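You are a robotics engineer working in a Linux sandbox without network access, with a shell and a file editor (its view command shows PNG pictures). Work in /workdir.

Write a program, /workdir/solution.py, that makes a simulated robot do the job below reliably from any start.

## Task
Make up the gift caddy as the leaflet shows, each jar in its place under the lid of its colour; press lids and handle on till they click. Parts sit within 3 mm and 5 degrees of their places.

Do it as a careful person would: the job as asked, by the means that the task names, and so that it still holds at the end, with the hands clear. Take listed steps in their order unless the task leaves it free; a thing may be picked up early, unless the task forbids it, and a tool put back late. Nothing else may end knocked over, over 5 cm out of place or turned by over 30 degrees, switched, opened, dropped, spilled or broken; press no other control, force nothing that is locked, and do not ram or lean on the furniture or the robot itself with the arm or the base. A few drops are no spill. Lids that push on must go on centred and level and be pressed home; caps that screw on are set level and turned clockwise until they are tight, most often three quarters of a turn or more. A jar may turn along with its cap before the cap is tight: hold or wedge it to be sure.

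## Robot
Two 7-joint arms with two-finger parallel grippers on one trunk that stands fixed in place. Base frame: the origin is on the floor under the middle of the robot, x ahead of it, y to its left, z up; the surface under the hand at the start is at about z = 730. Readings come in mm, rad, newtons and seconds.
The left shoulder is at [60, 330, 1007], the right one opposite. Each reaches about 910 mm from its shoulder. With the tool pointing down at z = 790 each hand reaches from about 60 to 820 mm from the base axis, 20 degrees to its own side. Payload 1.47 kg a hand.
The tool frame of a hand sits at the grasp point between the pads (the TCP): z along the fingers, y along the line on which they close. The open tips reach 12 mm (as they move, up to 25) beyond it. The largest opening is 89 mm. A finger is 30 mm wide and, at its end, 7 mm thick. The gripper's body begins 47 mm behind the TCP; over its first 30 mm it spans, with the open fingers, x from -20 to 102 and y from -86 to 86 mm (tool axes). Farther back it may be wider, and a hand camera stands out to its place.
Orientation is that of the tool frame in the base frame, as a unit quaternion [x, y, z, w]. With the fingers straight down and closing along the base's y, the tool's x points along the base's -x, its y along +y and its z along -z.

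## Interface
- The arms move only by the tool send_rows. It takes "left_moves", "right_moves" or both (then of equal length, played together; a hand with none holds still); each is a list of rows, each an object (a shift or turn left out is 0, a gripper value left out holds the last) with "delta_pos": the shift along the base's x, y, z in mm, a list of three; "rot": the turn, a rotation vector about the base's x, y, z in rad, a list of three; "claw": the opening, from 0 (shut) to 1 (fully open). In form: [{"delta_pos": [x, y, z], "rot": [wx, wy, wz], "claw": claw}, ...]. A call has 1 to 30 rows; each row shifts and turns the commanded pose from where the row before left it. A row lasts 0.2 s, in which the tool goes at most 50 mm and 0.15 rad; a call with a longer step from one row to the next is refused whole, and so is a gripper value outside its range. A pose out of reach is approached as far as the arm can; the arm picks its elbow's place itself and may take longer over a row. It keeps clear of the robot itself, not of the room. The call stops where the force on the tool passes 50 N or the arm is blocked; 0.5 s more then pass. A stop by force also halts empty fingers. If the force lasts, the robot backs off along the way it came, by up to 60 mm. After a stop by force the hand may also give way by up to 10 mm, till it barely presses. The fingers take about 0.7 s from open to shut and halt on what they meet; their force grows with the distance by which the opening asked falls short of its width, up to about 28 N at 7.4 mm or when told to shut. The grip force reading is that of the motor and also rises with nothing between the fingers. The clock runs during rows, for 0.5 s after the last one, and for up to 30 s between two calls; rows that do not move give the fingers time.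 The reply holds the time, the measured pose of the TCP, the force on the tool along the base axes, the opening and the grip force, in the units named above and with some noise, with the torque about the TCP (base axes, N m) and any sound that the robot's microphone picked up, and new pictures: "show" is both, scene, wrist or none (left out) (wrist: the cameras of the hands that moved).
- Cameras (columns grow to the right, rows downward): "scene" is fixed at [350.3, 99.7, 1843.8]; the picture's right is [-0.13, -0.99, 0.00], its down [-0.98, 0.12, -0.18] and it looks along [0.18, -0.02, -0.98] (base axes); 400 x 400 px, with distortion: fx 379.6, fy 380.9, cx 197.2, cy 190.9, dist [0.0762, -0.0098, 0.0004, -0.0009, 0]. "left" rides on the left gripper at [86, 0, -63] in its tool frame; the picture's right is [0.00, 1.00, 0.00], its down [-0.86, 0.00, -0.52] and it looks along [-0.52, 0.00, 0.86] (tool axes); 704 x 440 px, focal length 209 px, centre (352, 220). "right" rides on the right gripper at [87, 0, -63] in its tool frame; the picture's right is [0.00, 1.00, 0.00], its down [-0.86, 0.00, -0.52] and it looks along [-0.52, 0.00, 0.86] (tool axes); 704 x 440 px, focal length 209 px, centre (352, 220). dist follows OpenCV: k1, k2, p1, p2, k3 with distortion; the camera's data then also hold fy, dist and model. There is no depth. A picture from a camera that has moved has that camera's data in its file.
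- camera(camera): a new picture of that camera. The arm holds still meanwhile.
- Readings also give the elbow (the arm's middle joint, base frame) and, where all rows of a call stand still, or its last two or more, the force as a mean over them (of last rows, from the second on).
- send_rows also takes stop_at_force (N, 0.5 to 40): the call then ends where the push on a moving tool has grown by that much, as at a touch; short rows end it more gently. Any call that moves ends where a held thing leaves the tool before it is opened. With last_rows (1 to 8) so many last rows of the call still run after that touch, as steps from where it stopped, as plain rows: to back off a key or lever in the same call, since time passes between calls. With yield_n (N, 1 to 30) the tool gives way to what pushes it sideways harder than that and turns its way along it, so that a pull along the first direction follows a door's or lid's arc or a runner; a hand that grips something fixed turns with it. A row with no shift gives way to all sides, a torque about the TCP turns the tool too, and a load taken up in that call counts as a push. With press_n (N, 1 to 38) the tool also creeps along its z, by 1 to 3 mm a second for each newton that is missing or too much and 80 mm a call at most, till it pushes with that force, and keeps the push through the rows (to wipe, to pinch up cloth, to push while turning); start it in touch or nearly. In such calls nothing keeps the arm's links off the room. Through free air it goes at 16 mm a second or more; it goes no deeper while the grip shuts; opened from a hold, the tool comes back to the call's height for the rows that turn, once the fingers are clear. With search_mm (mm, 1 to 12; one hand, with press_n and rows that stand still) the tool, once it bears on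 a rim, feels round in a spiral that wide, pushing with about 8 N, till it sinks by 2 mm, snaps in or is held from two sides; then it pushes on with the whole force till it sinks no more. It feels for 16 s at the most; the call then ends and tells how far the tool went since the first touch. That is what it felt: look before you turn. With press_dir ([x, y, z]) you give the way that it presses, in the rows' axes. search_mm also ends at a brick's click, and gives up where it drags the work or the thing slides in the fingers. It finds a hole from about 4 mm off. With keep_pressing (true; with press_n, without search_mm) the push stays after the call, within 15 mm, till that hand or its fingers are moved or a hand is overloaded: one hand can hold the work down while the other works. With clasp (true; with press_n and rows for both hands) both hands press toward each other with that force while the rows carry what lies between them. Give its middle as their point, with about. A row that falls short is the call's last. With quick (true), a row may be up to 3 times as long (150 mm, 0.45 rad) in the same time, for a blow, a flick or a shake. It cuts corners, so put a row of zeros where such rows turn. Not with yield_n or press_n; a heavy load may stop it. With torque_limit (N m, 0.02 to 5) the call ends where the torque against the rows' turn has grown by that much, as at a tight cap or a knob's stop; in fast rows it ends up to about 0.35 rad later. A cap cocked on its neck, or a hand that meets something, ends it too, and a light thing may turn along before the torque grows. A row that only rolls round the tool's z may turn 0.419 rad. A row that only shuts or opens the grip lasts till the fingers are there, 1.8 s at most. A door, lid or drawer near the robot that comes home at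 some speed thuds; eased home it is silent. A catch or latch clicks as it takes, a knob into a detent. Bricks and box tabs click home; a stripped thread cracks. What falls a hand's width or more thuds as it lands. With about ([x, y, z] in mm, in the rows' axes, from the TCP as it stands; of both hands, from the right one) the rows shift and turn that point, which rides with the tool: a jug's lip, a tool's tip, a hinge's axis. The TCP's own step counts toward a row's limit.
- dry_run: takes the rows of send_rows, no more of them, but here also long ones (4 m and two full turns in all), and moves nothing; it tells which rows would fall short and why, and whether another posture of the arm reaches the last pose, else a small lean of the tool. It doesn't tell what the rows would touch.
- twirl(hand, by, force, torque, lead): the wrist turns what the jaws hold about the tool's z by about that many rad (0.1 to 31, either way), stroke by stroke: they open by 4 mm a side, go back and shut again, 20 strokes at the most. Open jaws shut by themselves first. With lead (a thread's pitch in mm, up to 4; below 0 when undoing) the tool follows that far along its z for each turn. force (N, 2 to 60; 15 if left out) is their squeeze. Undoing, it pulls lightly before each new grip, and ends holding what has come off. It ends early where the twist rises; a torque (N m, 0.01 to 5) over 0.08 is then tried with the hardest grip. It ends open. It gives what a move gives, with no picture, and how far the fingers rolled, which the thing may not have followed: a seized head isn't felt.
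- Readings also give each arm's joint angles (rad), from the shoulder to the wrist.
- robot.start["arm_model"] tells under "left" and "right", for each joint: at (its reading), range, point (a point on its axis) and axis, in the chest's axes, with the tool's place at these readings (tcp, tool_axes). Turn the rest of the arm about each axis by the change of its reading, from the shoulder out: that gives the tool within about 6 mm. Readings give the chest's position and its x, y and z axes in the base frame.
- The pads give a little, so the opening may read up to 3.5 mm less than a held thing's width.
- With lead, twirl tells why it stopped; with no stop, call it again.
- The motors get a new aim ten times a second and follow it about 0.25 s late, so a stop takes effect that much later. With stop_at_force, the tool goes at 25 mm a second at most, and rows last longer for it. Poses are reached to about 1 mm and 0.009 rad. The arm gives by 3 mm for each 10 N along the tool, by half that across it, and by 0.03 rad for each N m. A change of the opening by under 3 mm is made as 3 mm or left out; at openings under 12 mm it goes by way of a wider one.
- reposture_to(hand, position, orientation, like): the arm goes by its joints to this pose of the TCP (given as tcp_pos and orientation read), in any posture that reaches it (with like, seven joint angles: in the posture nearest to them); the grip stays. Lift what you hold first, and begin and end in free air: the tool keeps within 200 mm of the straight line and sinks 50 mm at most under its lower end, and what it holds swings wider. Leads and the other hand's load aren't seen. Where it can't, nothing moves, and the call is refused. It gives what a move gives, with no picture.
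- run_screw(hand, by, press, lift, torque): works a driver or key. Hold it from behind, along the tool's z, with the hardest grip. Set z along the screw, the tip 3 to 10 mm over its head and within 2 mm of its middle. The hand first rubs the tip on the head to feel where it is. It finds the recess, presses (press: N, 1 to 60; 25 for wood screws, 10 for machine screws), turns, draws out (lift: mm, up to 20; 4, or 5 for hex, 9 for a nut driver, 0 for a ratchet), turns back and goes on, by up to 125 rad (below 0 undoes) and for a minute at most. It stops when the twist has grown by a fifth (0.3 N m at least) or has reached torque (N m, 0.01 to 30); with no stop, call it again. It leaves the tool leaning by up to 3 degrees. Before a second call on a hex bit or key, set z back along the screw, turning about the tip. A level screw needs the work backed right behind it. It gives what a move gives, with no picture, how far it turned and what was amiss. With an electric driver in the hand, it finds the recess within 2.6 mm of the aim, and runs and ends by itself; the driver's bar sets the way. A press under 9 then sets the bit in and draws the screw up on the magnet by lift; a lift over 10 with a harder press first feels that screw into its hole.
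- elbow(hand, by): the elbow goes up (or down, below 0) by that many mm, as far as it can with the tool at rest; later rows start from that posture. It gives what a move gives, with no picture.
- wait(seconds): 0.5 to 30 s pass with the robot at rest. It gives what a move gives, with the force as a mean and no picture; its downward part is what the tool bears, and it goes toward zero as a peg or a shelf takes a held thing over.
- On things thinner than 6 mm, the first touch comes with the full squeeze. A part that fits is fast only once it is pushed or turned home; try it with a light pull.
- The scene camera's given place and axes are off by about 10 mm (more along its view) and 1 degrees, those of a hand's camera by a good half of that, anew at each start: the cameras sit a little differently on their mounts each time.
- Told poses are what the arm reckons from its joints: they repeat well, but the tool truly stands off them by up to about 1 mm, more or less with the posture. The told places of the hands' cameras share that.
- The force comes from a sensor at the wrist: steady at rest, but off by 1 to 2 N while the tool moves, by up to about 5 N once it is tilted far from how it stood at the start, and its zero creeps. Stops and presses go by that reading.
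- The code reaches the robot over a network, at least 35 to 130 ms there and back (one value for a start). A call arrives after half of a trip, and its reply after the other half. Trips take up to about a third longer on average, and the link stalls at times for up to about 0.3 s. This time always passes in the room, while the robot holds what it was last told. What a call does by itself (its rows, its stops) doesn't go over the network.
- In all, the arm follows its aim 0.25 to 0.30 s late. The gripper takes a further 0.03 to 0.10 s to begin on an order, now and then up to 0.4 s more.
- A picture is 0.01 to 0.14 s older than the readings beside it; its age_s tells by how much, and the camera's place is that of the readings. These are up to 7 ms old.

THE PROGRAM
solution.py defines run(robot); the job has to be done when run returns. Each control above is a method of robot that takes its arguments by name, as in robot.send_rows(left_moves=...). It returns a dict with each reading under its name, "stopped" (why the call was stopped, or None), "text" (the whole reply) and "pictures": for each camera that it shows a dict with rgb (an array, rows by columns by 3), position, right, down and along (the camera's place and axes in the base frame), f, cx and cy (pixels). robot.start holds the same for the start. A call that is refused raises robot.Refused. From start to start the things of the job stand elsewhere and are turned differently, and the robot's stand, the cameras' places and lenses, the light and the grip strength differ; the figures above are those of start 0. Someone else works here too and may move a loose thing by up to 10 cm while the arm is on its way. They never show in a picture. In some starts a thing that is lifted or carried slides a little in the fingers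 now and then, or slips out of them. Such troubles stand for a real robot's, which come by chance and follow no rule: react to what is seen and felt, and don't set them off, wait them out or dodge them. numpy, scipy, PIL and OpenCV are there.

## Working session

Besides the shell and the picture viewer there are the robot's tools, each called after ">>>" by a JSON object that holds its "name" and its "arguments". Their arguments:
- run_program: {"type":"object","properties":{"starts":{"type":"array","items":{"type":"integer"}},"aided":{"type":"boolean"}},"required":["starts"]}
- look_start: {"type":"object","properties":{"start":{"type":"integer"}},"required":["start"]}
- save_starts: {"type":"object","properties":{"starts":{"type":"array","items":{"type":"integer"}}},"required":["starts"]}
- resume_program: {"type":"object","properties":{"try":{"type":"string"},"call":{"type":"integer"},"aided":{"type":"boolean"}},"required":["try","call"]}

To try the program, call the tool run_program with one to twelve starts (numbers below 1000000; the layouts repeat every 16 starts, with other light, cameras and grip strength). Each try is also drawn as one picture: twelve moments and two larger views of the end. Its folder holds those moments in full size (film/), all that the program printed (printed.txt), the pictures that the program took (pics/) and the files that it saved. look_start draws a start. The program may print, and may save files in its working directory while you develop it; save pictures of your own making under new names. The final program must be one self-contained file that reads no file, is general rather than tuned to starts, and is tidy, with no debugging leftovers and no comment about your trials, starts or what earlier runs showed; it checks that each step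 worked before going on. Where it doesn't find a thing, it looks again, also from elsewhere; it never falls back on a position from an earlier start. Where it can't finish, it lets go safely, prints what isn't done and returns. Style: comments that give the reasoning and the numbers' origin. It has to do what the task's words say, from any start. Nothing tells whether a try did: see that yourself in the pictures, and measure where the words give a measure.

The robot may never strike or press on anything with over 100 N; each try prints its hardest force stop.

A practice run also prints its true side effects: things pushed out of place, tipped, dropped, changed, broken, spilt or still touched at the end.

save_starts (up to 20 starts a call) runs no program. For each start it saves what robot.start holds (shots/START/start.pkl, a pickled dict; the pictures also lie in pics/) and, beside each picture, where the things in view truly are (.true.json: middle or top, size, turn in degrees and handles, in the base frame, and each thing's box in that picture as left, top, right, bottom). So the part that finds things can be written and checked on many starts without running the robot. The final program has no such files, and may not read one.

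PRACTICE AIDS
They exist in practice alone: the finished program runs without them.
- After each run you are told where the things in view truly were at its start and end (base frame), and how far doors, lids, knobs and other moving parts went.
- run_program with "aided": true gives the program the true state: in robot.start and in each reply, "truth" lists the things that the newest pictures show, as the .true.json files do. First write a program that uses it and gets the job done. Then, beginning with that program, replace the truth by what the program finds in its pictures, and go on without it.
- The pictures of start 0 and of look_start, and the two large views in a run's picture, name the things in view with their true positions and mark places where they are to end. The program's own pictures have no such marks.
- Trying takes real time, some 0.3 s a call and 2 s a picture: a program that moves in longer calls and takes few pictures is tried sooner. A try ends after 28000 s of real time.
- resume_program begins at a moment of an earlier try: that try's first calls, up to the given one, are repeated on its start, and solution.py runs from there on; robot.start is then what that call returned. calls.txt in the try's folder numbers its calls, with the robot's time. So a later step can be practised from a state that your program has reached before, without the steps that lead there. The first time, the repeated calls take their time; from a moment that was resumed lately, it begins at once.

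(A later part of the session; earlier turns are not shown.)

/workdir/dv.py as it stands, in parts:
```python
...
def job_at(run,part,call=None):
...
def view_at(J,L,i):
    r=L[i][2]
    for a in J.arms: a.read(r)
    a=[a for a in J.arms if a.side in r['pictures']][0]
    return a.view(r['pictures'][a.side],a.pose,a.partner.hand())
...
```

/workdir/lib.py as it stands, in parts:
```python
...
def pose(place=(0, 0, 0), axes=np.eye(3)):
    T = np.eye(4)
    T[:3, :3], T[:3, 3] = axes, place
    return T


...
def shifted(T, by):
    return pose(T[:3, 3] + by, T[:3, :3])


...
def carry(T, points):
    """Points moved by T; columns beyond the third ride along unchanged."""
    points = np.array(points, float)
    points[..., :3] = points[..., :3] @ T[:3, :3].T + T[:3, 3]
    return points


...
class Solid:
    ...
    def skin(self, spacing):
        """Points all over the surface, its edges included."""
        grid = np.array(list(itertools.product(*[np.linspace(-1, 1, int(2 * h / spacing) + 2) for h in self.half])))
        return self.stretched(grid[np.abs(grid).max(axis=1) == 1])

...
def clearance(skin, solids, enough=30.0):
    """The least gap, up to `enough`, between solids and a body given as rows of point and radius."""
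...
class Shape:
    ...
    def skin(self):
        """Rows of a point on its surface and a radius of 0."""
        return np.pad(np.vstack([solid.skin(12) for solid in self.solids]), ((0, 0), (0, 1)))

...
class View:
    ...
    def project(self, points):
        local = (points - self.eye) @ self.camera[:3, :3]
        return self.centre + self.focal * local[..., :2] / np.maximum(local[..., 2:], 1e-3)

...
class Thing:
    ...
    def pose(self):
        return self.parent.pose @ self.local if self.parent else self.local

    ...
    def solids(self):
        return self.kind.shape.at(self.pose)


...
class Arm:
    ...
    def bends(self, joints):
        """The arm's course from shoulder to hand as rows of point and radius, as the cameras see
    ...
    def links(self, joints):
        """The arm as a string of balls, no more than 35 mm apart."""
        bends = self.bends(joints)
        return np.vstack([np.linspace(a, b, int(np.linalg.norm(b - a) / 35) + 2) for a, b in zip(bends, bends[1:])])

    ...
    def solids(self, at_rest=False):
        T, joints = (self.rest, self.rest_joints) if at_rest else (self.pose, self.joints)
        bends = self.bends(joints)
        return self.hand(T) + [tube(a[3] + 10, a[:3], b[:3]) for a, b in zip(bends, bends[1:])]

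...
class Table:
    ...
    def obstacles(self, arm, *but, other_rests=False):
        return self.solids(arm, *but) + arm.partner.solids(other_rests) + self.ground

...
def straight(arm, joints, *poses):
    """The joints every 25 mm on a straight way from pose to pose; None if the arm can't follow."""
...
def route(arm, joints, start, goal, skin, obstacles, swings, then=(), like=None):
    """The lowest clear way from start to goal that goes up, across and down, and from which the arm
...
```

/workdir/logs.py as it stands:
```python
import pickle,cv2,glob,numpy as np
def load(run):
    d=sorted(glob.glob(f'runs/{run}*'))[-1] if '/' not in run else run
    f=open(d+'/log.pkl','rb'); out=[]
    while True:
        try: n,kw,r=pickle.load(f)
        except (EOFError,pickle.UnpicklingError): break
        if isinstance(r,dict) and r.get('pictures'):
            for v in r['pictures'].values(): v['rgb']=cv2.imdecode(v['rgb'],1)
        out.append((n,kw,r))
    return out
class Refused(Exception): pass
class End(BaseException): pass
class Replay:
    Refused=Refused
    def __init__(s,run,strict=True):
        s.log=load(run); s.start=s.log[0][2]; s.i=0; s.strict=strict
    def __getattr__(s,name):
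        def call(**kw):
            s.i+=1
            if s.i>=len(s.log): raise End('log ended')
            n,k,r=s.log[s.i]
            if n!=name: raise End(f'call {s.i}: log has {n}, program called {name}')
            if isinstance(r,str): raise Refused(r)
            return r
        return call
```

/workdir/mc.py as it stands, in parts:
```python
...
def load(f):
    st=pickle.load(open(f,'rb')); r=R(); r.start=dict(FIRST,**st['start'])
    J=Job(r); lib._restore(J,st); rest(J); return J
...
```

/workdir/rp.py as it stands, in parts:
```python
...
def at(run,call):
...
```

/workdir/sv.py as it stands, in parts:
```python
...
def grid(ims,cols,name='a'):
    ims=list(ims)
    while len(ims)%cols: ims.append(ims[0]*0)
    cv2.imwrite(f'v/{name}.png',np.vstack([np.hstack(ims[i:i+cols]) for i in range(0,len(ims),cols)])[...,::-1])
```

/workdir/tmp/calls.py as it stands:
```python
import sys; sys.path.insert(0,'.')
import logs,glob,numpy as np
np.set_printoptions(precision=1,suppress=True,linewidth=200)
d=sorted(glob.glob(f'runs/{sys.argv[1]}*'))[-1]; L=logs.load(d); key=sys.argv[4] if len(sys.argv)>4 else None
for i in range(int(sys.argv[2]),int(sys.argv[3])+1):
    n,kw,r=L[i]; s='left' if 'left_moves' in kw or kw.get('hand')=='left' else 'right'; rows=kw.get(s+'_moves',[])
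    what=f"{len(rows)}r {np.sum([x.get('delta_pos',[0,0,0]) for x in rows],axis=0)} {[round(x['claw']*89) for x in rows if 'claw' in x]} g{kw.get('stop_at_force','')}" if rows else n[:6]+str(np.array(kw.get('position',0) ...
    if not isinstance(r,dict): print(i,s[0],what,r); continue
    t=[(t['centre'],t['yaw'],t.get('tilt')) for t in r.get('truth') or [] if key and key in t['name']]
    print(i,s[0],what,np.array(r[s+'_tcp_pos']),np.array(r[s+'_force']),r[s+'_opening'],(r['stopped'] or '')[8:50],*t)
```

```bash
cd /workdir && cat > tmp/h1.py <<'E'
import sys; sys.path.insert(0,'.')
from rp import *
import rp
np.set_printoptions(precision=2,suppress=True,linewidth=200)
for run,call in (('028_start23',140),('028_start27',261)):
    J,L=at(run,call)
    l,r=J.arms
    print(run,'left',l.pose[:3,3],l.pose[:3,2],l.joints,l.opening,l.load,'right',r.pose[:3,3],r.pose[:3,2],r.joints,r.load and r.load.name)
    obs=J.obstacles(l)
    print(' left hand clearance',clearance(carry(l.pose,l.skin()),obs),'links',clearance(l.links(l.joints),obs))
    print(' to partner', clearance(carry(l.pose,l.skin()),r.solids()),clearance(l.links(l.joints),r.solids()))
    print(l.bends(l.joints)); print(r.bends(r.joints))
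    for d in ((-50,0,0),(-100,0,0),(0,0,-50),(0,0,50),(-50,-50,0),(-80,30,0),(-60,60,-30)):
        T=shifted(l.pose,np.array(d)); w=straight(l,l.joints,l.pose,T)
        print('  ',d,w is not None and (round(clearance(carry(T,l.skin()),obs),1), round(clearance(l.links(w[-1]),obs),1), bool(route(l,w[-1],T,l.rest,l.skin(),obs,True)),bool(route(l,w[-1],T,l.rest,l.skin(),obs,False))))
E
python tmp/h1.py; cat src/20_kinematics.py
```

```text
028_start23 left [407.5   1.6 960.1] [0.5  0.87 0.  ] [ 1.36  0.76 -0.17  1.54 -0.98  2.02  0.82] 52.8 None right [509.1  71.6 979.2] [-0.48  0.32 -0.81] [ 0.53  0.71 -0.03  1.07  0.56  1.67 -2.16] first short divider
 left hand clearance 30.0 links -2.6408716885749897
 to partner 30.0 -2.6408716885749897
[[  59.87  330.09 1007.     62.  ]
 [ 119.44   97.57 1182.99   60.  ]
 [ 192.57  123.15 1192.01   66.  ]
 [ 212.6    22.19 1203.77   48.  ]
 [ 159.64  -16.17 1179.81   48.  ]
 [ 186.82  -74.12 1123.87   42.  ]
 [ 278.82 -209.11 1057.68   42.  ]
 [ 239.56 -186.6  1015.29   44.  ]
 [ 284.7  -212.39  959.74   44.  ]
 [ 322.83 -145.76  959.8    44.  ]]
[[  59.73 -329.91 1007.     62.  ]
 [ 259.1  -214.89 1195.74   60.  ]
 [ 296.89 -283.11 1197.41   66.  ]
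 [ 361.54 -230.89 1259.36   48.  ]
 [ 351.52 -162.28 1252.91   48.  ]
 [ 424.52 -122.27 1235.7    42.  ]
 [ 586.11  -94.34 1171.07   42.  ]
 [ 566.22  -44.61 1202.29   44.  ]
 [ 628.03   -6.26 1180.55   44.  ]
 [ 590.85   18.17 1117.94   44.  ]]
   (-50, 0, 0) (30.0, np.float64(-20.0), False, False)
   (-100, 0, 0) (30.0, np.float64(-37.4), False, False)
   (0, 0, -50) (30.0, np.float64(28.3), False, False)
   (0, 0, 50) (30.0, np.float64(-36.5), False, False)
   (-50, -50, 0) (30.0, np.float64(-44.3), True, False)
   (-80, 30, 0) (30.0, np.float64(-12.0), False, False)
   (-60, 60, -30) (30.0, 30.0, False, False)
028_start27 left [ 465.7  -34.9 1076.2] [ 0.87  0.5  -0.01] [ 1.4   0.34 -0.21  1.89 -1.42  1.65  0.64] 36.0 None right [ 506.4   59.6 1085.2] [ 0.61 -0.35 -0.71] [ 1.07  0.29 -0.1   1.51 -0.77  1.35  1.68] handle
 left hand clearance 30.0 links 11.53965209490459
 to partner 30.0 11.53965209490459
[[  59.97  329.99 1007.1    62.  ]
 [  95.72  189.18 1266.96   60.  ]
 [ 168.21  217.48 1272.33   66.  ]
 [ 191.31  118.64 1292.65   48.  ]
 [ 139.14   76.83 1273.18   48.  ]
 [ 167.11   14.85 1222.18   42.  ]
 [ 240.23 -137.71 1172.68   42.  ]
 [ 221.42 -105.46 1123.18   44.  ]
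 [ 251.47 -158.18 1077.51   44.  ]
 [ 317.98 -119.95 1077.15   44.  ]]
[[  59.83 -330.01 1007.1    62.  ]
 [ 128.79 -213.6  1272.29   60.  ]
 [ 193.58 -256.97 1274.47   66.  ]
 [ 228.14 -179.16 1333.49   48.  ]
 [ 187.8  -122.92 1325.78   48.  ]
 [ 234.21  -54.59 1305.75   42.  ]
 [ 365.95   62.44 1310.08   42.  ]
 [ 324.32   78.05 1266.87   44.  ]
 [ 356.68  146.5  1260.49   44.  ]
 [ 403.32  119.34 1205.74   44.  ]]
   (-50, 0, 0) (30.0, np.float64(17.4), False, False)
   (-100, 0, 0) (30.0, np.float64(-4.9), False, False)
   (0, 0, -50) (30.0, 30.0, False, False)
   (0, 0, 50) (np.float64(27.4), np.float64(-21.6), False, False)
   (-50, -50, 0) (30.0, np.float64(-11.9), False, False)
   (-80, 30, 0) (30.0, np.float64(25.2), False, False)
   (-60, 60, -30) (np.float64(28.4), 30.0, False, False)


# ---------------------------------------------------------------- arm kinematics

class Linkage:
    """The joints of one arm, from the model that the robot tells at the start."""

    def __init__(self, start, side):
        model = start["arm_model"][side]
        chest = pose(start["chest position"], np.array(start["chest axes"]).T)
        self.zero, self.limits = np.array(model["at"]), np.array(model["range"])
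        self.points = carry(chest, model["point"])
        self.axes = unit(np.array(model["axis"]) @ chest[:3, :3].T)
        self.tool = chest @ pose(model["tcp"], np.array(model["tool_axes"]).T)
        self.shoulder = self.points[0]
        # The wrist joint sits behind the TCP and to one side of the tool's axis.
        wrist = carry(inverse(self.tool), self.points[5])
        self.wrist_back, self.wrist_aside = -wrist[2], np.hypot(wrist[0], wrist[1])
        # How far to the left the elbow may go; until the room is known, no farther than the shoulders.
        self.leftmost = abs(self.shoulder[1]) - 5

    def forward(self, q):
        """The tool's pose, and a point and the direction of each joint's axis."""
        turns = Rotation.from_rotvec(self.axes * (q - self.zero)[:, None]).as_matrix()
        R, t = np.eye(3), np.zeros(3)
        points, axes = np.empty((7, 3)), np.empty((7, 3))
        for i, turn in enumerate(turns):
            points[i], axes[i] = R @ self.points[i] + t, R @ self.axes[i]
            R = R @ turn
            t = points[i] - R @ self.points[i]
        return pose(t, R) @ self.tool, points, axes

    def stretch(self, T):
        """The least distance from shoulder to wrist joint with which the tool takes this pose."""
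        out = T[:3, 3] - self.wrist_back * T[:3, 2] - self.shoulder
        along = out @ T[:3, 2]
        return np.hypot(along, np.linalg.norm(out - along * T[:3, 2]) - self.wrist_aside)

    def follow(self, q, goal, elbow_normal=None):
        """Joints for goal by least joint motion from q, as the robot follows rows; None if there
        are none. With elbow_normal the elbow is also brought into the plane across that."""
        for _ in range(40):
            T, points, axes = self.forward(q)
            # Lengths in metres, so that they weigh about as much as the angles.
            J = np.vstack([np.cross(axes, T[:3, 3] - points).T / 1000, axes.T])
            miss = np.r_[(goal[:3, 3] - T[:3, 3]) / 1000, turn_between(T, goal)]
            arrived = np.linalg.norm(miss) < 5e-4
            if elbow_normal is not None:
                swing = np.cross(axes, points[3] - points) @ elbow_normal * (np.arange(7) < 3)
                J = np.vstack([J, swing / 1000])
                miss = np.r_[miss, (self.shoulder - points[3]) @ elbow_normal / 1000]
            if arrived and np.linalg.norm(miss) < 2e-3:
                inside = (q > self.limits[:, 0] + 0.05) & (q < self.limits[:, 1] - 0.05)
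                return q if inside.all() else None
            step = J.T @ np.linalg.solve(J @ J.T + 1e-5 * np.eye(len(J)), miss)
            q = q + step * min(1, 0.4 / np.abs(step).max())
        return None

    def postures(self, goal):
        """Joints for goal with the elbow up, and then with it leaning more and more to the right,
        away from the wall along the table's left side."""
        out = goal[:3, 3] - self.wrist_back * goal[:3, 2] - self.shoulder
        bearing = np.degrees(np.arctan2(out[1], out[0]))
        roll = wrapped(np.degrees(np.arctan2(goal[0, 1], -goal[1, 1])) - bearing)
        sense = np.sign(self.axes[0, 2])
        guess = np.array([sense * np.radians(bearing), 0.4, 0, 1.8, 0, 1.0, -sense * np.radians(roll)])
        for lean in (0, 8, 16, 26, 38):
            q = self.follow(guess, goal, spin(unit(out), lean) @ unit(np.cross(UP, out)))
            # If it leans, it leans well over: from a nearly upright upper arm it would swing wildly.
            if q is not None and self.forward(q)[1][3, 1] < self.leftmost and (lean == 0 or abs(q[1]) > 0.55):
                if abs(q[2]) > np.pi / 2:
                    # Half a turn of joints 1 and 3 with joint 2 mirrored is the same posture, off the limits.
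                    q[:3] = q[0] - np.pi * np.sign(q[0]), -q[1], q[2] - np.pi * np.sign(q[2])
                yield q

    def leaned(self, q, degrees):
        """The tool's pose and the joints after the whole arm has rolled to the right about its shoulder."""
        T, points, _ = self.forward(q)
        roll = swung(X, degrees, self.shoulder)
        normal = unit(np.cross(points[3] - self.shoulder, points[5] - self.shoulder))
        return roll @ T, self.follow(q, roll @ T, roll[:3, :3] @ normal)
```

```bash
cd /workdir && awk '$1>=40 && $1<=112' runs/028_start19/dbg.txt | grep -v -E "left cost|right cost" | cut -c1-170 | head -120; python tmp/calls.py 028_start19 40 46 'long div' | cut -c1-200; cat tmp/look.py
```

```text
 41   100    [heard] thud
 42   102    DROPPED long divider 4 28.9
 42   102 TROUBLE the long divider slipped out of the fingers
 42   102 find again long divider
 51   120   scores [ 623.7   83.4  733.4] [ 100.  100.   99.   99.   98.   97.]
 51   120   candidate long divider [ 619.1   82.7  730.1] [ 0.7 -0.   0.7] 0.66  ERR [ 7.7 -1.9 -6.3]
 51   120   candidate long divider [ 648.8   83.3  759.6] [-0.7  0.  -0.7] 0.53  ERR [ 7.8  0.1 -3.6]
 51   120   candidate long divider [ 619.2   83.1  730.7] [ 0.7 -0.   0.7] 0.61  ERR [ 7.1 -0.9 -5. ]
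 51   120   candidate long divider [ 648.2   89.1  758.5] [-0.7  0.  -0.7] 0.62  ERR [ 7.7  5.5 -5.3]
 51   120   merits long divider [0.27, 0.31, 0.33, 0.38]  ERR [ 7.7 -1.9 -6.3]
 65   153   scores [ 622.4   85.2  737.1] [ 100.  100.  100.   99.   99.   99.]
 65   153   candidate long divider [ 619.3   84.4  732.6] [ 0.6  0.   0.8] 0.58  ERR [ 5.4  0.6 -1.5]
 65   153   candidate long divider [ 646.4   84.   761.3] [-0.7  0.  -0.7] 0.61  ERR [ 6.8  0.4 -3.3]
 65   153   candidate long divider [ 619.5   85.3  730.4] [ 0.7 -0.   0.7] 0.65  ERR [ 7.1  0.9 -4.9]
 65   153   candidate long divider [ 648.6   83.8  757.4] [-0.7  0.  -0.7] 0.62  ERR [ 8.   0.2 -6.3]
 65   153   candidate long divider [ 619.3   86.3  732.4] [ 0.6 -0.   0.8] 0.49  ERR [ 5.4  1.9 -1.7]
 65   153   candidate long divider [ 643.5   84.1  763.7] [-0.6  0.  -0.8] 0.53  ERR [ 5.5  0.5 -2.2]
 65   153   candidate long divider [ 619.3   83.6  730.6] [ 0.7 -0.   0.7] 0.63  ERR [ 7.7 -0.6 -5.5]
 65   153   candidate long divider [ 648.1   83.1  758.6] [-0.7  0.  -0.7] 0.59  ERR [ 7.7 -0.7 -5.2]
 65   153   candidate long divider [ 618.9   90.5  732.4] [ 0.8 -0.   0.6] 0.59  ERR [ 8.7  6.5 -5.4]
 65   153   candidate long divider [ 648.4   90.5  760.7] [-0.7 -0.  -0.7] 0.54  ERR [ 7.7  6.2 -2.9]
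 65   153   merits long divider [0.31, 0.31, 0.31, 0.32, 0.35]  ERR [ 7.1  0.9 -4.9]
 73   186   scores [ 623.4   84.2  734.3] [ 100.  100.  100.   99.   99.   98.]
 73   186   scores [ 883.   171.1  798.8] [ 100.   59.   57.   46.   46.   44.]
 73   186   candidate long divider [ 856.2  255.2  825.7] [ 0.7  0.7  0.2] 0.34  ERR [ 243.9  185.1   80. ]
 73   186   candidate long divider [ 881.6  279.8  833.3] [-0.6 -0.8 -0.2] 0.36  ERR [ 243.4  180.3   79.8]
 73   186   candidate long divider [ 871.   249.4  830.8] [ 0.7  0.7 -0. ] 0.54  ERR [ 258.4  180.2   79.9]
 73   186   candidate long divider [ 898.1  278.9  829. ] [-0.7 -0.7  0.1] 0.43  ERR [ 258.4  180.3   80.1]
 73   186   candidate long divider [ 878.9  248.2  831.4] [ 0.6  0.8 -0.1] 0.76  ERR [ 265.3  179.8   79.5]
 73   186   candidate long divider [ 904.2  280.   827.7] [-0.6 -0.8  0.1] 0.43  ERR [ 265.6  180.7   79.7]
 73   186   scores [ 817.6  331.3  836.2] [ 100.   95.   89.   87.   75.   61.]
 73   186   candidate long divider [ 816.8  328.7  834.9] [ 0.1  1.  -0.2] 0.46  ERR [ 192.8  264.2   81. ]
 73   186   candidate long divider [ 817.7  369.5  824.8] [-0.  -1.   0.2] 0.37  ERR [ 191.   266.1   79.6]
 73   186   candidate long divider [ 813.7  331.9  836.7] [ 0.   0.9 -0.3] 0.2  ERR [ 188.6  266.8   80.3]
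 73   186   candidate long divider [ 816.6  368.6  824.2] [-0.1 -0.9  0.3] 0.28  ERR [ 188.7  265.6   80.2]
 73   186   candidate long divider [ 817.7  329.8  835. ] [ 0.   1.  -0.2] 0.48  ERR [ 192.5  265.3   80.7]
 73   186   candidate long divider [ 820.   367.9  825.6] [-0.1 -1.   0.2] 0.49  ERR [ 192.4  264.3   79.7]
 73   186   candidate long divider [ 817.4  329.5  835.7] [ 0.   1.  -0.2] 0.43  ERR [ 192.3  265.    81.6]
 73   186   candidate long divider [ 817.1  368.3  825.8] [-0.  -1.   0.2] 0.42  ERR [ 190.6  264.7   79.9]
 73   186   candidate long divider [ 820.4  329.4  833.5] [ 0.1  1.  -0.2] 0.49  ERR [ 196.4  264.9   79.6]
 73   186   candidate long divider [ 825.5  367.4  826. ] [-0.1 -1.   0.2] 0.47  ERR [ 197.2  263.9   79.6]
 73   186   merits long divider [-2.34, -2.26, -1.88, -1.45, -1.3]  ERR [ 197.2  263.9   79.6]
 88   227   scores [ 673.  -407.   732.9] [ 100.  100.  100.  100.  100.  100.]
 88   227   candidate long divider [ 675.9 -409.6  728.5] [-0.  -0.8  0.6] 0.53  ERR [  49.9 -509.    -8.8]
 88   227   candidate long divider [ 675.7 -439.9  753.7] [ 0.   0.8 -0.6] 0.51  ERR [  49.7 -507.8   -8.1]
 88   227   candidate long divider [ 675.8 -439.1  755. ] [ 0.   0.8 -0.6] 0.49  ERR [  49.8 -507.4   -7.3]
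 88   227   candidate long divider [ 675.9 -407.9  730.1] [-0.  -0.8  0.6] 0.48  ERR [  49.8 -507.5   -7.5]
 88   227   candidate long divider [ 675.8 -409.4  728.7] [-0.  -0.8  0.6] 0.52  ERR [  49.8 -508.9   -8.7]
 88   227   candidate long divider [ 675.7 -439.2  754.9] [ 0.   0.8 -0.6] 0.49  ERR [  49.8 -507.6   -7.5]
 88   227   candidate long divider [ 675.6 -440.4  753.7] [ 0.   0.8 -0.6] 0.51  ERR [  49.7 -508.3   -8.1]
 88   227   candidate long divider [ 675.8 -409.7  728.4] [-0.  -0.8  0.6] 0.52  ERR [  49.8 -509.2   -8.9]
 88   227   candidate long divider [ 675.9 -409.6  728.5] [-0.  -0.8  0.6] 0.52  ERR [  49.9 -509.1   -8.8]
 88   227   candidate long divider [ 674.4 -440.6  753.8] [ 0.   0.8 -0.6] 0.52  ERR [  48.4 -509.1   -8.9]
 88   227   candidate long divider [ 675.8 -409.6  728.5] [-0.  -0.8  0.6] 0.52  ERR [  49.8 -509.    -8.8]
 88   227   candidate long divider [ 675.7 -440.4  754. ] [ 0.   0.8 -0.6] 0.53  ERR [  49.7 -508.9   -8.7]
 88   227   merits long divider [0.4, 0.4, 0.4, 0.4, 0.41]  ERR [  48.4 -509.1   -8.9]
 98   266   scores [ 673.3 -445.4  741.9] [ 100.  100.  100.  100.  100.  100.]
 98   266   candidate long divider [ 675.1 -445.6  743.3] [ 0.  1. -0.] 0.56  ERR [  49.2 -509.7   -7. ]
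 98   266   candidate long divider [ 671.1 -405.6  742.6] [-0. -1.  0.] 0.54  ERR [  45.  -509.6   -7. ]
 98   266   candidate long divider [ 675.3 -445.4  744.2] [ 0.  1. -0.] 0.53  ERR [  49.4 -509.5   -6.7]
 98   266   candidate long divider [ 675.4 -405.5  742.4] [-0. -1.  0.] 0.53  ERR [  49.3 -509.5   -6.8]
 98   266   candidate long divider [ 670.9 -445.6  743.6] [ 0.  1. -0.] 0.54  ERR [  45.  -509.6   -6.9]
 98   266   candidate long divider [ 671.  -405.6  742.6] [-0. -1.  0.] 0.54  ERR [  44.9 -509.6   -6.9]
 98   266   candidate long divider [ 670.9 -445.2  744.3] [ 0.   1.  -0.1] 0.58  ERR [  45.  -509.3   -7. ]
 98   266   candidate long divider [ 671.  -405.4  741.8] [-0.  -1.   0.1] 0.57  ERR [  45.  -509.3   -6.9]
 98   266   candidate long divider [ 675.1 -445.7  743. ] [ 0.  1. -0.] 0.56  ERR [  49.1 -509.7   -7.1]
 98   266   candidate long divider [ 675.2 -405.7  742.7] [-0. -1.  0.] 0.56  ERR [  49.1 -509.7   -7.2]
 98   266   merits long divider [0.48, 0.48]  ERR [  45.  -509.3   -7. ]
 98   266 found long divider 94 [ 671. -445.  744.]  ERR [  45.  -509.3   -7. ]
 98   266 aside pink lid
102   284   fit pink lid: 0.64 [ 0.   0.7  0. ] [ 0.  0.  0.]  ERR [-0.1 -0.1  0. ]
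104   288   gripped 57.6 [-0.3 -0.  -0.1] [ 0.3  0.   0.2]
107   300   lowered [ 0.5  0.4 -0.3] [-0.4  0.   0.6] True
110   303   fit pink lid: 0.77 [ 0.8  0.2  0. ] [ 0.  0. -0.]  ERR [ 0.3  0.5  0. ]
110   303 TROUBLE no hand can set the long divider upright
110   303 RESULT FAIL long divider no hand can set the long divider upright
40 l 3r [-0.1  0.  15. ] [] g20 [590.5  80.7 783.7] [ 0.3  0.  -0.2] 4.0  ([590.0, 80.0, 769.0], -90.0, 0)
41 l 7r [127.5  14.8  75. ] [29] g [717.6  95.5 858.4] [ 0.4  0.3 -0.2] 28.9  ([626.0, 84.0, 750.0], -91.0, 0)
42 l 2r [0 0 0] [] g [717.6  95.2 858.9] [-0.1  0.2 -0.1] 28.9  ([626.0, 84.0, 750.0], -91.0, 1)
43 l repost[528.6 131.4 941.6] [528.4 132.1 941.4] [-0.1 -0.1 -0.2] 28.9  ([626.0, 84.0, 750.0], -91.0, 0)
44 l 1r [0 0 0] [89] g [528.7 131.9 941.5] [ 0.  -0.1 -0.4] 88.3  ([626.0, 84.0, 750.0], -91.0, 0)
45 l 2r [0 0 0] [] g [528.7 131.9 941.5] [ 0.1 -0.2  0. ] 88.3  ([626.0, 84.0, 750.0], -91.0, 0)
46 l repost[593.2 258.5 886.1] [593.3 258.4 885.4] [-0.7 -0.4  0.9] 88.3  ([626.0, 84.0, 750.0], -91.0, 0)
import sys; sys.path.insert(0,'.')
from dv import *
# look.py RUN PART KEY CALL...: crops round the true thing
run,part,key=sys.argv[1],int(sys.argv[2]),sys.argv[3]; J,L=job_at(run,part); ims=[]
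calls=[]
for a in sys.argv[4:]:
    lo,hi=(a.split('-')*2)[:2]; calls+=[i for i in range(int(lo),int(hi)+1) if isinstance(L[i][2],dict) and L[i][2].get('pictures')]
for i in calls:
    v=view_at(J,L,i); t=[t for t in L[i][2]['truth'] if key in t['name']]
    if t: c=np.array(t[0]['centre']); print(i,{k:t[0][k] for k in t[0] if k not in('name','box','handles')})
    q=v.project([c])[0]; h=int(110*209/np.linalg.norm(c-v.eye)); x,y=np.clip(q,h,(704-h,440-h)).astype(int)
    ims.append(cv2.resize((255*(v.rgb[y-h:y+h,x-h:x+h]/255.)**.75).astype(np.uint8),(400,400),interpolation=cv2.INTER_CUBIC))
grid(ims,min(4,len(ims)))
```

```bash
cd /workdir && python tmp/look.py 028_start19 0 'long div' 42-65 | cut -c1-200; cat src/62_reading.py
```

```text
45 {'centre': [626.0, 84.0, 750.0], 'size': [210.0, 4.0, 40.0], 'yaw': -91.0, 'tilt': 0, 'foot_top_z': [730.0, 770.0]}
47 {'centre': [626.0, 84.0, 750.0], 'size': [210.0, 4.0, 40.0], 'yaw': -91.0, 'tilt': 0, 'foot_top_z': [730.0, 770.0]}
51 {'centre': [626.0, 84.0, 750.0], 'size': [210.0, 4.0, 40.0], 'yaw': -91.0, 'tilt': 0, 'foot_top_z': [730.0, 770.0]}
53 {'centre': [626.0, 84.0, 750.0], 'size': [210.0, 4.0, 40.0], 'yaw': -91.0, 'tilt': 0, 'foot_top_z': [730.0, 770.0]}
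55 {'centre': [626.0, 84.0, 750.0], 'size': [210.0, 4.0, 40.0], 'yaw': -91.0, 'tilt': 0, 'foot_top_z': [730.0, 770.0]}
57 {'centre': [626.0, 84.0, 750.0], 'size': [210.0, 4.0, 40.0], 'yaw': -91.0, 'tilt': 0, 'foot_top_z': [730.0, 770.0]}
59 {'centre': [626.0, 84.0, 750.0], 'size': [210.0, 4.0, 40.0], 'yaw': -91.0, 'tilt': 0, 'foot_top_z': [730.0, 770.0]}
61 {'centre': [626.0, 84.0, 750.0], 'size': [210.0, 4.0, 40.0], 'yaw': -91.0, 'tilt': 0, 'foot_top_z': [730.0, 770.0]}
63 {'centre': [626.0, 84.0, 750.0], 'size': [210.0, 4.0, 40.0], 'yaw': -91.0, 'tilt': 0, 'foot_top_z': [730.0, 770.0]}
65 {'centre': [626.0, 84.0, 750.0], 'size': [210.0, 4.0, 40.0], 'yaw': -91.0, 'tilt': 0, 'foot_top_z': [730.0, 770.0]}


# ---------------------------------------------------------------- reading the pictures

# For each colour, with the table taken as white: its hue in degrees (red 0, green 120), how far that
# may be off, and the saturation that sets it apart from the wood. The dividers' pale wood has a hue
# of 36, more where it is overexposed; the caddy's dark wood has 26.
COLOURS = dict(red=(1, 20, 0.4), orange=(23, 20, 0.6), yellow=(50, 20, 0.55), green=(124, 20, 0.2),
               blue=(-140, 20, 0.2), pink=(-28, 20, 0.2), pale=(48, 17, 0.13))


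def white_of(views):
    """The colour of the table, which is mostly bare, in the view where it is least shaded."""
    spots = np.array(list(itertools.product(range(330, 850, 20), range(-450, 450, 20), [TABLE])))
    return max((np.median(lookup(view.smooth, view.project(spots[view.shows(spots)])), axis=0) for view in views), key=sum)


def tint_at(paint, T, views, solids):
    """The prevailing tint of a thing's paint at T; a patch counts only in the views that see it,
    and not just edge-on."""
    points, facing = carry(T, paint[:, :3]), unit(paint[:, 3:]) @ T[:3, :3].T
    tints = np.concatenate([view.tints(points)[view.shows(points, solids) & ((unit(view.eye - points) * facing).sum(axis=1) > 0.2)]
                            for view in views])
    return np.median(tints.real) + 1j * np.median(tints.imag) if len(tints) else 0j


def mismatch(found, colour):
    """Below 1 if a tint passes for that colour; a nearly grey one passes for none."""
    hue, slack, _ = COLOURS[colour]
    return abs(wrapped(np.degrees(np.angle(found)) - hue)) / slack + 4 * (abs(found) < 0.14)


class Silhouette:
    """Tells where a thing of one colour lies, however it has fallen: where its paint covers the most
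    pixels of that colour in the views, and the fewest others that no known solid accounts for."""

    def __init__(self, paint, colour, views, solids):
        self.middle = paint[:, :3].mean(axis=0)
        self.rng, self.views, self.maps = np.random.default_rng(0), views, []
        self.paint = self.rng.permutation(paint - (*self.middle, 0, 0, 0)).astype(np.float32)
        for view in views:
            tints = tint(cv2.GaussianBlur(view.smooth, (0, 0), 0.6) / view.white)
            has = (mismatch(tints, colour) < 1) & (np.abs(tints) > COLOURS[colour][2])
            self.maps.append(np.dstack([has * view.clear, ~has, view.depths(solids) * view.clear]))

    def discount(self, points):
        """The colour won't count where it may be that of another thing, given by its points."""
        for view, layers in zip(self.views, self.maps):
            own = np.ones(layers.shape[:2], np.float32)
            cv2.fillConvexPoly(own, cv2.convexHull(view.project(points).clip(-2000, 2000).astype(np.int32)), 0)
            layers[..., 0] *= cv2.erode(own, None)

    def covers(self, places, turns, blur=0.5, patches=None):
        """The score of each pose of the thing's middle. On blurred pictures a thin thing would drown
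        in its surroundings, so these count the less against it."""
        points, facing = (self.paint[:patches, i:i + 3] @ turns.as_matrix().swapaxes(1, 2) for i in (0, 3))
        # It rests on the table, or at most on a jar in the caddy.
        places[:, 2] = np.clip(places[:, 2], TABLE - points[..., 2].min(axis=1), TABLE + 80 + self.middle[2])
        points, total = points + places[:, None], 0
        for view, layers in zip(self.views, self.maps):
            layers = np.dstack([cv2.GaussianBlur(layers[..., :2], (0, 0), blur), layers[..., 2]])
            pro, contra, depths = lookup(layers, view.project(points)).transpose(2, 0, 1)
            sight = view.eye - points
            far = np.linalg.norm(sight, axis=2)
            votes = pro * (far < depths + 8 * blur + 6) - contra / (1 + blur) * (far < depths + 3)
            total += (votes * (facing * sight).sum(axis=2).clip(0) / far ** 3).sum(axis=1)
        return total

    def score(self, T):
        return self.covers(carry(T, [self.middle]), Rotation.from_matrix([T[:3, :3]]))[0]

    def search(self, low, high):
        """The best poses over a part of the table. Random poses climb by random steps, at first on
        blurred pictures and with few patches; the steps shrink, and the worse poses drop out."""
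        spots = self.rng.uniform((*low, TABLE), (*high, TABLE + 100), (int(np.prod(np.subtract(high, low))), 3))
        likely = sum(lookup(layers[..., 0], view.project(spots)) for view, layers in zip(self.views, self.maps))
        places, turns = spots[np.argsort(-likely)[:4000]], Rotation.random(4000, self.rng)
        keep, levers = np.argsort(-self.covers(places, turns, 5, 80)), self.paint[:, :3].std(axis=0) @ (1 - np.eye(3))
        for count, reach in zip(np.geomspace(120, 6, 24).astype(int), np.geomspace(20, 2, 24)):
            tries = np.repeat(keep[:count], 32)
            # Each pose also competes as it is.
            steps = self.rng.normal(size=(len(tries), 6)) * reach * self.rng.random((len(tries), 6)) ** 2
            steps[::32] = 0
            turns = turns[tries]
            places, turns = places[tries] + turns.apply(steps[:, :3]), turns * Rotation.from_rotvec(steps[:, 3:] / levers)
            scores = self.covers(places, turns, reach / 4, 9000 // count).reshape(count, -1)
            keep = (32 * np.arange(count) + scores.argmax(axis=1))[np.argsort(-scores.max(axis=1))]
        return [pose(places[i] - turns[i].apply(self.middle), turns[i].as_matrix()) for i in keep]


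def pocket_sign(T, views):
    """Above 0 if the caddy at T has its pocket on its -x side, where it breaks the even look of
    the wall's foot (by 30 % and more; shadows alone make 10 %). 0 if that side is not in view."""
    spots = carry(T, list(itertools.product((-79, -82.5, -85), (-80, -60, 60, 80, -25, -8, 8, 25), [20])))
    changes = []
    for view in views:
        if view.shows(spots, CADDY.at(T)).all():
            beside, pocket = lookup(view.smooth, view.project(spots)).reshape(3, 2, 4, 3).mean(axis=2).swapaxes(0, 1)
            changes.append(np.linalg.norm(pocket - beside) / np.linalg.norm(beside) - 0.2)
    return np.median(changes) if changes else 0.0


def print_sign(T, views):
    """Above 0 if the card at T has its print on its -y face: the brightness then varies by over
    10 %, on the plain face by under 5 %. 0 if that face is not in view."""
    spots = carry(T, list(itertools.product(range(-28, 29, 2), [-2], range(22, 62, 2))))
    greys = [lookup(view.smooth, view.project(spots)).sum(axis=1) for view in views
             if unit(spots[0] - view.eye) @ T[:3, 1] > 0.25 and view.shows(spots).all()]
    return np.median([grey.std() / grey.mean() - 0.07 for grey in greys]) if greys else 0.0


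def notch_sign(shape, T, views):
    """The higher, the better the views bear out a divider with its notches where T has them."""
    return fit(shape, T, views, dict(x=0.5))[1]


def foot_sign(T, views):
    """The higher, the likelier a lying jar has its foot where T has it. The crackers colour that
    place from every side; as far from the label the other way, some view sees only the table."""
    spots = carry(T, list(itertools.product(range(-14, 15, 4), range(-14, 15, 4), (8, 11, 14))))
    return min((np.abs(view.tints(spots)).mean() for view in views if view.shows(spots).all()), default=0.08)


def hollow_sign(T, views):
    """Above 0 if a lid has its open side where T has it. A view into that side shows the inner
    wall darker by 30 % and more, while the top is even to within 10 %."""
    votes = 0.0
    for view in views:
        facing = unit(view.eye - carry(T, LID_HEIGHT / 2 * UP)) @ T[:3, 2]
        spots = carry(T, [(radius * c, radius * s, LID_HEIGHT * (facing > 0)) for c, s in ring(40) for radius in (12, 19, 23)])
        if abs(facing) > 0.35 and view.shows(spots).all():
            grey = lookup(view.smooth, view.project(spots)).max(axis=1)
            votes += np.sign(facing) * np.clip(np.percentile(grey, 8) / np.median(grey) - 0.84, -0.1, 0.15)
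    return votes


def find_leaflet(points, views, near):
    """The leaflet's pose: the steep plane that holds most of the room's points around `near`."""
    points = points[(points[:, 2] > TABLE + 35) & (np.linalg.norm(points[:, :2] - near[:2], axis=1) < 380)]
    a, b, c = points[np.random.default_rng(0).integers(len(points), size=(3, 400))]
    normals = unit(np.cross(b - a, c - a))
    close = np.abs(normals @ points.T - (normals * a).sum(axis=1, keepdims=True)) < 4
    steep = np.linalg.norm(normals[:, :2], axis=1) > 0.7
    points = points[close[np.argmax(close.sum(axis=1) * steep)]]
    middle = points.mean(axis=0)
    back = np.linalg.svd(points - middle, full_matrices=False)[2][2]
    back = back * np.sign(back[0])
    across = unit(np.cross(back, UP))
    rising = np.cross(across, back)
    foot = middle - rising * (middle[2] - TABLE) / rising[2]
    foot = foot + across * np.mean(np.percentile((points - foot) @ across, (2, 98)))
    return fit(LEAFLET, pose(foot, np.c_[across, back, rising]), views, dict(x=70))[0]


def find_wall(plan):
    """The wall, which stands just beyond the long straight edge of the table on the left."""
    along_x = plan.edges(TABLE).real.mean(axis=1) * (plan.places[:, 0, 1] > 400)
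    edge = plan.places[np.argmax(along_x), 0, 1] if along_x.max() > 0.25 else plan.places[-1, 0, 1]
    return box((-500, 1500), (edge + 18, edge + 300), (0, 2000))


class Clutter:
    """Whatever else lies on the table: the places where no view sees the bare top though no known
    thing hides it. It serves as a solid of a finger's length in height."""

    T, reach, TOP = pose(), np.inf, TABLE + 45

    def __init__(self, plan, known):
        bare = np.zeros(plan.size[::-1], bool)
        for view in plan.views:
            colours, weight = plan.laid(view, TABLE)
            colours = colours / view.white
            bare |= (weight > 0.05) & (np.abs(tint(colours)) < 0.15) & (colours.max(axis=2) > 0.33)
        spots = np.c_[plan.places[~bare], np.full((~bare).sum(), TABLE + 2)]
        hidden = ~np.any([view.shows(spots, known) for view in plan.views], axis=0)
        bare[~bare] = hidden | (np.min([solid.distance(spots) for solid in known], axis=0) < 8)
        bare = cv2.morphologyEx(bare.astype(np.uint8), cv2.MORPH_CLOSE, np.ones((3, 3)))
        self.corner, self.room = plan.corner, cv2.distanceTransform(bare, cv2.DIST_L2, 5) * plan.CELL

    def distance(self, points):
        return np.hypot(lookup(self.room, (points[:, :2] - self.corner) / Plan.CELL), np.maximum(points[:, 2] - self.TOP, 0))
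```

View /workdir/v/a.png

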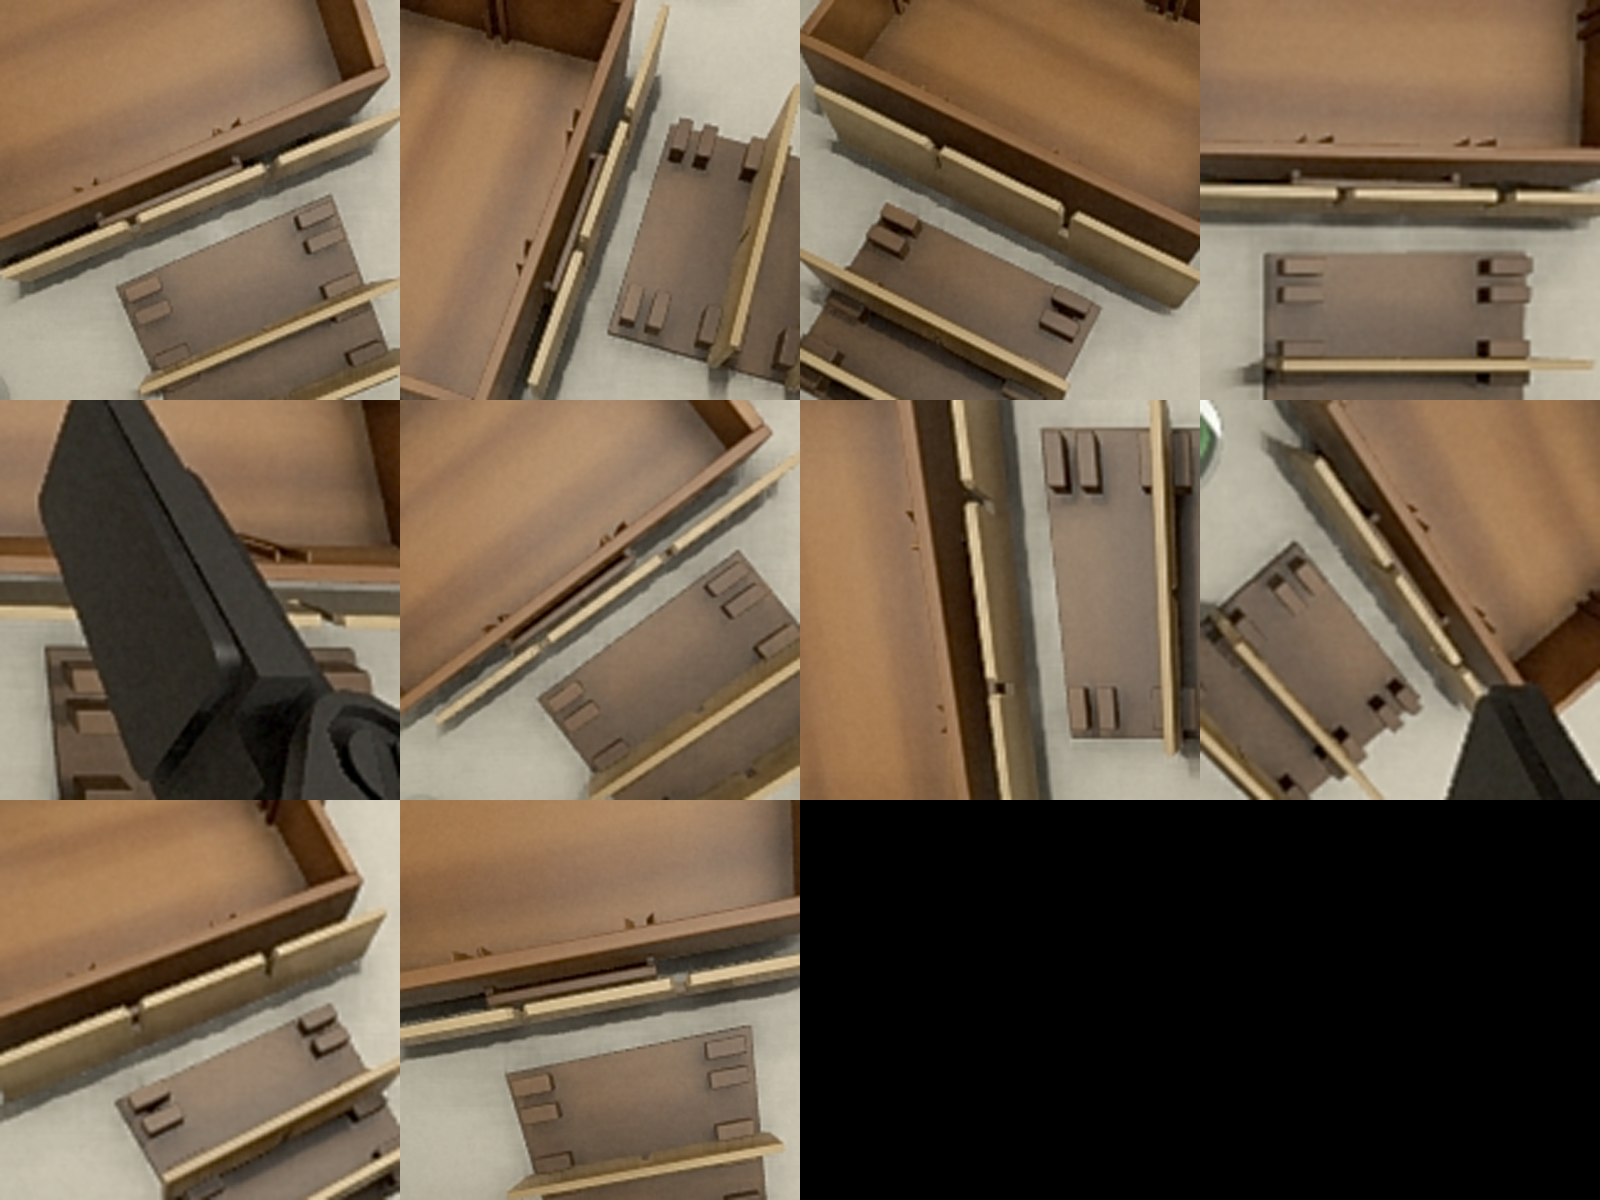

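```bash
cd /workdir && cat t_slips.py | head -40; ls runs | cut -d_ -f1 | uniq -c | tr '\n' ' '; timeout 500 python t_slips.py 0 2>&1 | cut -c1-200 | tail -40
```

```text
import logs,sys,glob,numpy as np
np.set_printoptions(precision=0,suppress=True)
for d in sorted(sum((glob.glob(f'runs/{p}*') for p in sys.argv[1:]),[])):
    txt=open(d+'/dbg.txt').read()
    if 'left the tool' not in txt: continue
    L=logs.load(d)
    for i,(n,kw,r) in enumerate(L):
        if isinstance(r,dict) and r.get('stopped') and 'left the tool' in r['stopped']:
            s='left' if 'left_moves' in kw or kw.get('hand')=='left' else 'right'
            j=max(k for k in range(i) if L[k][1].get(s+'_moves',[{}])[0].get('claw')==0)
            g=np.array(L[j][2][s+'_tcp_pos']); p=np.array(r[s+'_tcp_pos'])
            nm=[l for l in txt.split('\n') if l.startswith(f'{i:3d}') and 'slipped' in l]
            nm=nm[0].split('the ')[1].split(' slipped')[0] if nm else '?'
            nxt=next(x[2] for x in L[i:] if isinstance(x[2],dict) and x[2].get('truth'))['truth'] if L[0][2].get('truth') else []
            k=nm.split()[-1].replace('jar','cracker')
            c=[(t['centre'],t['yaw']) for t in nxt if k in t['name'] and (k not in('lid','cracker') or nm.split()[0] in t['name']) and np.linalg.norm(np.array(t['centre'])[:2]-p[:2])<120]
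            print(d[5:],i,nm,'grip',g,'moved',p-g,'dt',round(r['t']-L[j][2]['t'],1),'call dt',round(r['t']-L[i-1][2]['t'],1),r['stopped'][:18],r.get('heard'),r[s+'_opening'],c)
      1 002       1 003       1 004       1 005       1 006       1 007       1 008       1 009       3 010      12 011       1 012       3 013       1 014       1 015       8 016      12 017      12 018       6 019       6 020       4 021       8 022       5 023       5 024       4 025       4 026       6 027       6 028 Traceback (most recent call last):
  File "/workdir/t_slips.py", line 4, in <module>
    txt=open(d+'/dbg.txt').read()
        ~~~~^^^^^^^^^^^^^^
FileNotFoundError: [Errno 2] No such file or directory: 'runs/002_start4/dbg.txt'
```

```bash
cd /workdir && timeout 560 python t_slips.py 010 011 012 013 014 015 016 017 018 019 2>&1 | cut -c1-230 | tail -40
```

```text
Traceback (most recent call last):
  File "/workdir/t_slips.py", line 4, in <module>
    txt=open(d+'/dbg.txt').read()
        ~~~~^^^^^^^^^^^^^^
FileNotFoundError: [Errno 2] No such file or directory: 'runs/010_start0/dbg.txt'
```

```bash
cd /workdir && ls runs/0{11,13,16,17}*/dbg.txt | wc -l; sed -i "s|    txt=open(d+'/dbg.txt').read()|    import os\n    if not os.path.exists(d+'/dbg.txt'): continue\n    txt=open(d+'/dbg.txt').read()|" t_slips.py; timeout 560 python t_slips.py 011 012 013 014 015 016 017 018 019 2>&1 | cut -c1-230 | tail -40
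```

```text
23
016_start6 82 second short divider grip [510. 108. 782.] moved [23. -7. 65.] dt 3.0 call dt 1.6 stopped in row 5 ( None 0.0 [([510.0, 83.0, 754.0], -90.0)]
018_start22 297 orange lid grip [484. -88. 756.] moved [117. 101.  67.] dt 2.3 call dt 2.3 stopped in row 7 ( None 0.0 []
018_start25 40 long divider grip [590. 181. 779.] moved [53. -1. 48.] dt 3.1 call dt 1.6 stopped in row 4 ( None 0.0 [([591.0, 179.0, 754.0], -90.0), ([550.0, 180.0, 754.0], -90.0)]
018_start27 187 red lid grip [ 556. -156.  758.] moved [14. 35. 77.] dt 1.9 call dt 1.9 stopped in row 5 ( None 0.0 [([566.0, -156.0, 737.0], -103.0)]
018_start28 80 second short divider grip [510. 108. 781.] moved [23. -7. 46.] dt 2.8 call dt 1.4 stopped in row 4 ( None 0.0 [([479.0, 79.0, 734.0], -90.0)]
019_start25 112 red jar grip [396. 262. 798.] moved [154.  -6.  59.] dt 2.2 call dt 2.2 stopped in row 7 ( None 0.0 []ls: cannot access 'runs/011*/dbg.txt': No such file or directory
```

```bash
cd /workdir && awk '$1>=158 && $1<=255' runs/028_start30/dbg.txt | grep -v -E "left cost|right cost|candidate|scores|merits" | cut -c1-170 | head -50; python tmp/calls.py 028_start30 157 160 'short div' | cut -c1-200; cat > tmp/look2.py <<'E'
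import sys; sys.path.insert(0,'.')
from dv import *
run,part=sys.argv[1],int(sys.argv[2]); c=np.array([float(x) for x in sys.argv[3].split(',')]); J,L=job_at(run,part); ims=[]
calls=[]
for a in sys.argv[4:]:
    lo,hi=(a.split('-')*2)[:2]; calls+=[i for i in range(int(lo),int(hi)+1) if isinstance(L[i][2],dict) and L[i][2].get('pictures')]
for i in calls:
    v=view_at(J,L,i)
    q=v.project([c])[0]; h=int(110*209/np.linalg.norm(c-v.eye)); x,y=np.clip(q,h,(704-h,440-h)).astype(int)
    ims.append(cv2.resize((255*(v.rgb[y-h:y+h,x-h:x+h]/255.)**.75).astype(np.uint8),(400,400),interpolation=cv2.INTER_CUBIC))
grid(ims,min(4,len(ims)))
E
python tmp/look2.py 028_start30 1 570,92,750 161-170
```

```text
160   430    DROPPED first short divider 4 28.9
160   430 TROUBLE the first short divider slipped out of the fingers
160   430 find again first short divider
191   513 found first short divider 52 [ 576.   92.  737.]  ERR [-2.   0.6  1.8]
194   530   fit second short divider: 0.85 [-0.4 -0.2  0. ] [ 0.   0.  -0.3]  ERR [-1.2 -0.   0. ]
196   534   gripped 4.2 [ 0.  -0.   0.3] [ 0.   0.3  0. ]
202   547   in hand 2 0.83 0.84  [ 0.9 -0.2  1. ]  ERR [-1.3  0.2 -0.6]
202   547   held  ERR [-0.5  0.   0.4]
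202   547   fit caddy: 0.75 [-0.4  0.9  0. ] [ 0.   0.   0.1]  ERR [-0.8  0.1  0. ]
204   552   entered True [ 3.2 -0.1 38.9] [ 0.1  0.5  0.5]
205   553   flush [-1.3 -0.6 40. ] [ 2.9 -0.4  1.4] False
206   557   level [-0.8 -0.5 32.6] [ 1.1 -0.7  1.2] False
207   560   lowered [ 0.1 -0.2  3.5] [-2.1  0.6  1.7] True
211   565   fit caddy: 0.67 [-3.   0.7  0. ] [ 0.  0.  0.]  ERR [-0.8 -0.3  0. ]
211   565   fit second short divider: 0.73 [ 0.6 -0.1  0.8] [ 0.4 -0.4 -0. ]  ERR [-0.1 -0.5  0.8]
211   565   drag left [ 551.3   86.6  783.5] [ 0.9  0.5  0. ] 0 0 13.6
215   575    touch [-0.1  0.1  1.6] [-0.4  0.1  0.8]
216   579    wiped [ 43.3  24.  -14. ] [-2.  -1.1  3.9]
217   580 find again first short divider
232   620 found first short divider 52 [ 576.   91.  736.]  ERR [-1.7  0.4  0.5]
232   620   drag left [ 551.7   86.4  782.2] [ 0.9  0.5  0. ] 0 0 13.3
235   636    touch [ 0.2 -0.2  2.9] [ 0.  -0.5  0.9]
236   640    wiped [ 43.3  23.7 -12.3] [-3.1 -0.9  5.7]
237   641 find again first short divider
250   681 found first short divider 55 [ 578.   92.  737.]  ERR [-0.8  0.6  0.8]
250   681   drag left [ 552.5   86.6  781.7] [ 0.9  0.5  0. ] 0 0 13.3
253   700    touch [-0.2  0.2  3.4] [-0.6 -0.5  0.1]
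254   704    wiped [ 43.   23.8 -12. ] [-3.3 -1.2  5.1]
255   705 find again first short divider
157 l 1r [0 0 0] [0] g [549.5 105.2 778.2] [-0.5  0.1  0.2] 4.2  ([510.0, 80.0, 754.0], -90.0, 0) ([550.0, 80.0, 754.0], -90.0, 0)
158 l 3r [-0.  0. 15.] [] g20 [549.2 105.5 793.7] [-0.1  0.   0.3] 4.2  ([510.0, 80.0, 754.0], -90.0, 0) ([550.0, 80.0, 770.0], -90.0, 0)
159 l 7r [54.5 16.4 75. ] [29] g [604.3 121.4 868. ] [ 0.1 -0.1  0.6] 28.9  ([510.0, 80.0, 754.0], -90.0, 0) ([562.0, 91.0, 748.0], -90.0, 52)
160 l 2r [0 0 0] [] g [604.4 121.7 867.9] [-0.3  0.1  0.1] 28.9  ([510.0, 80.0, 754.0], -90.0, 0) ([562.0, 91.0, 748.0], -90.0, 52)
```

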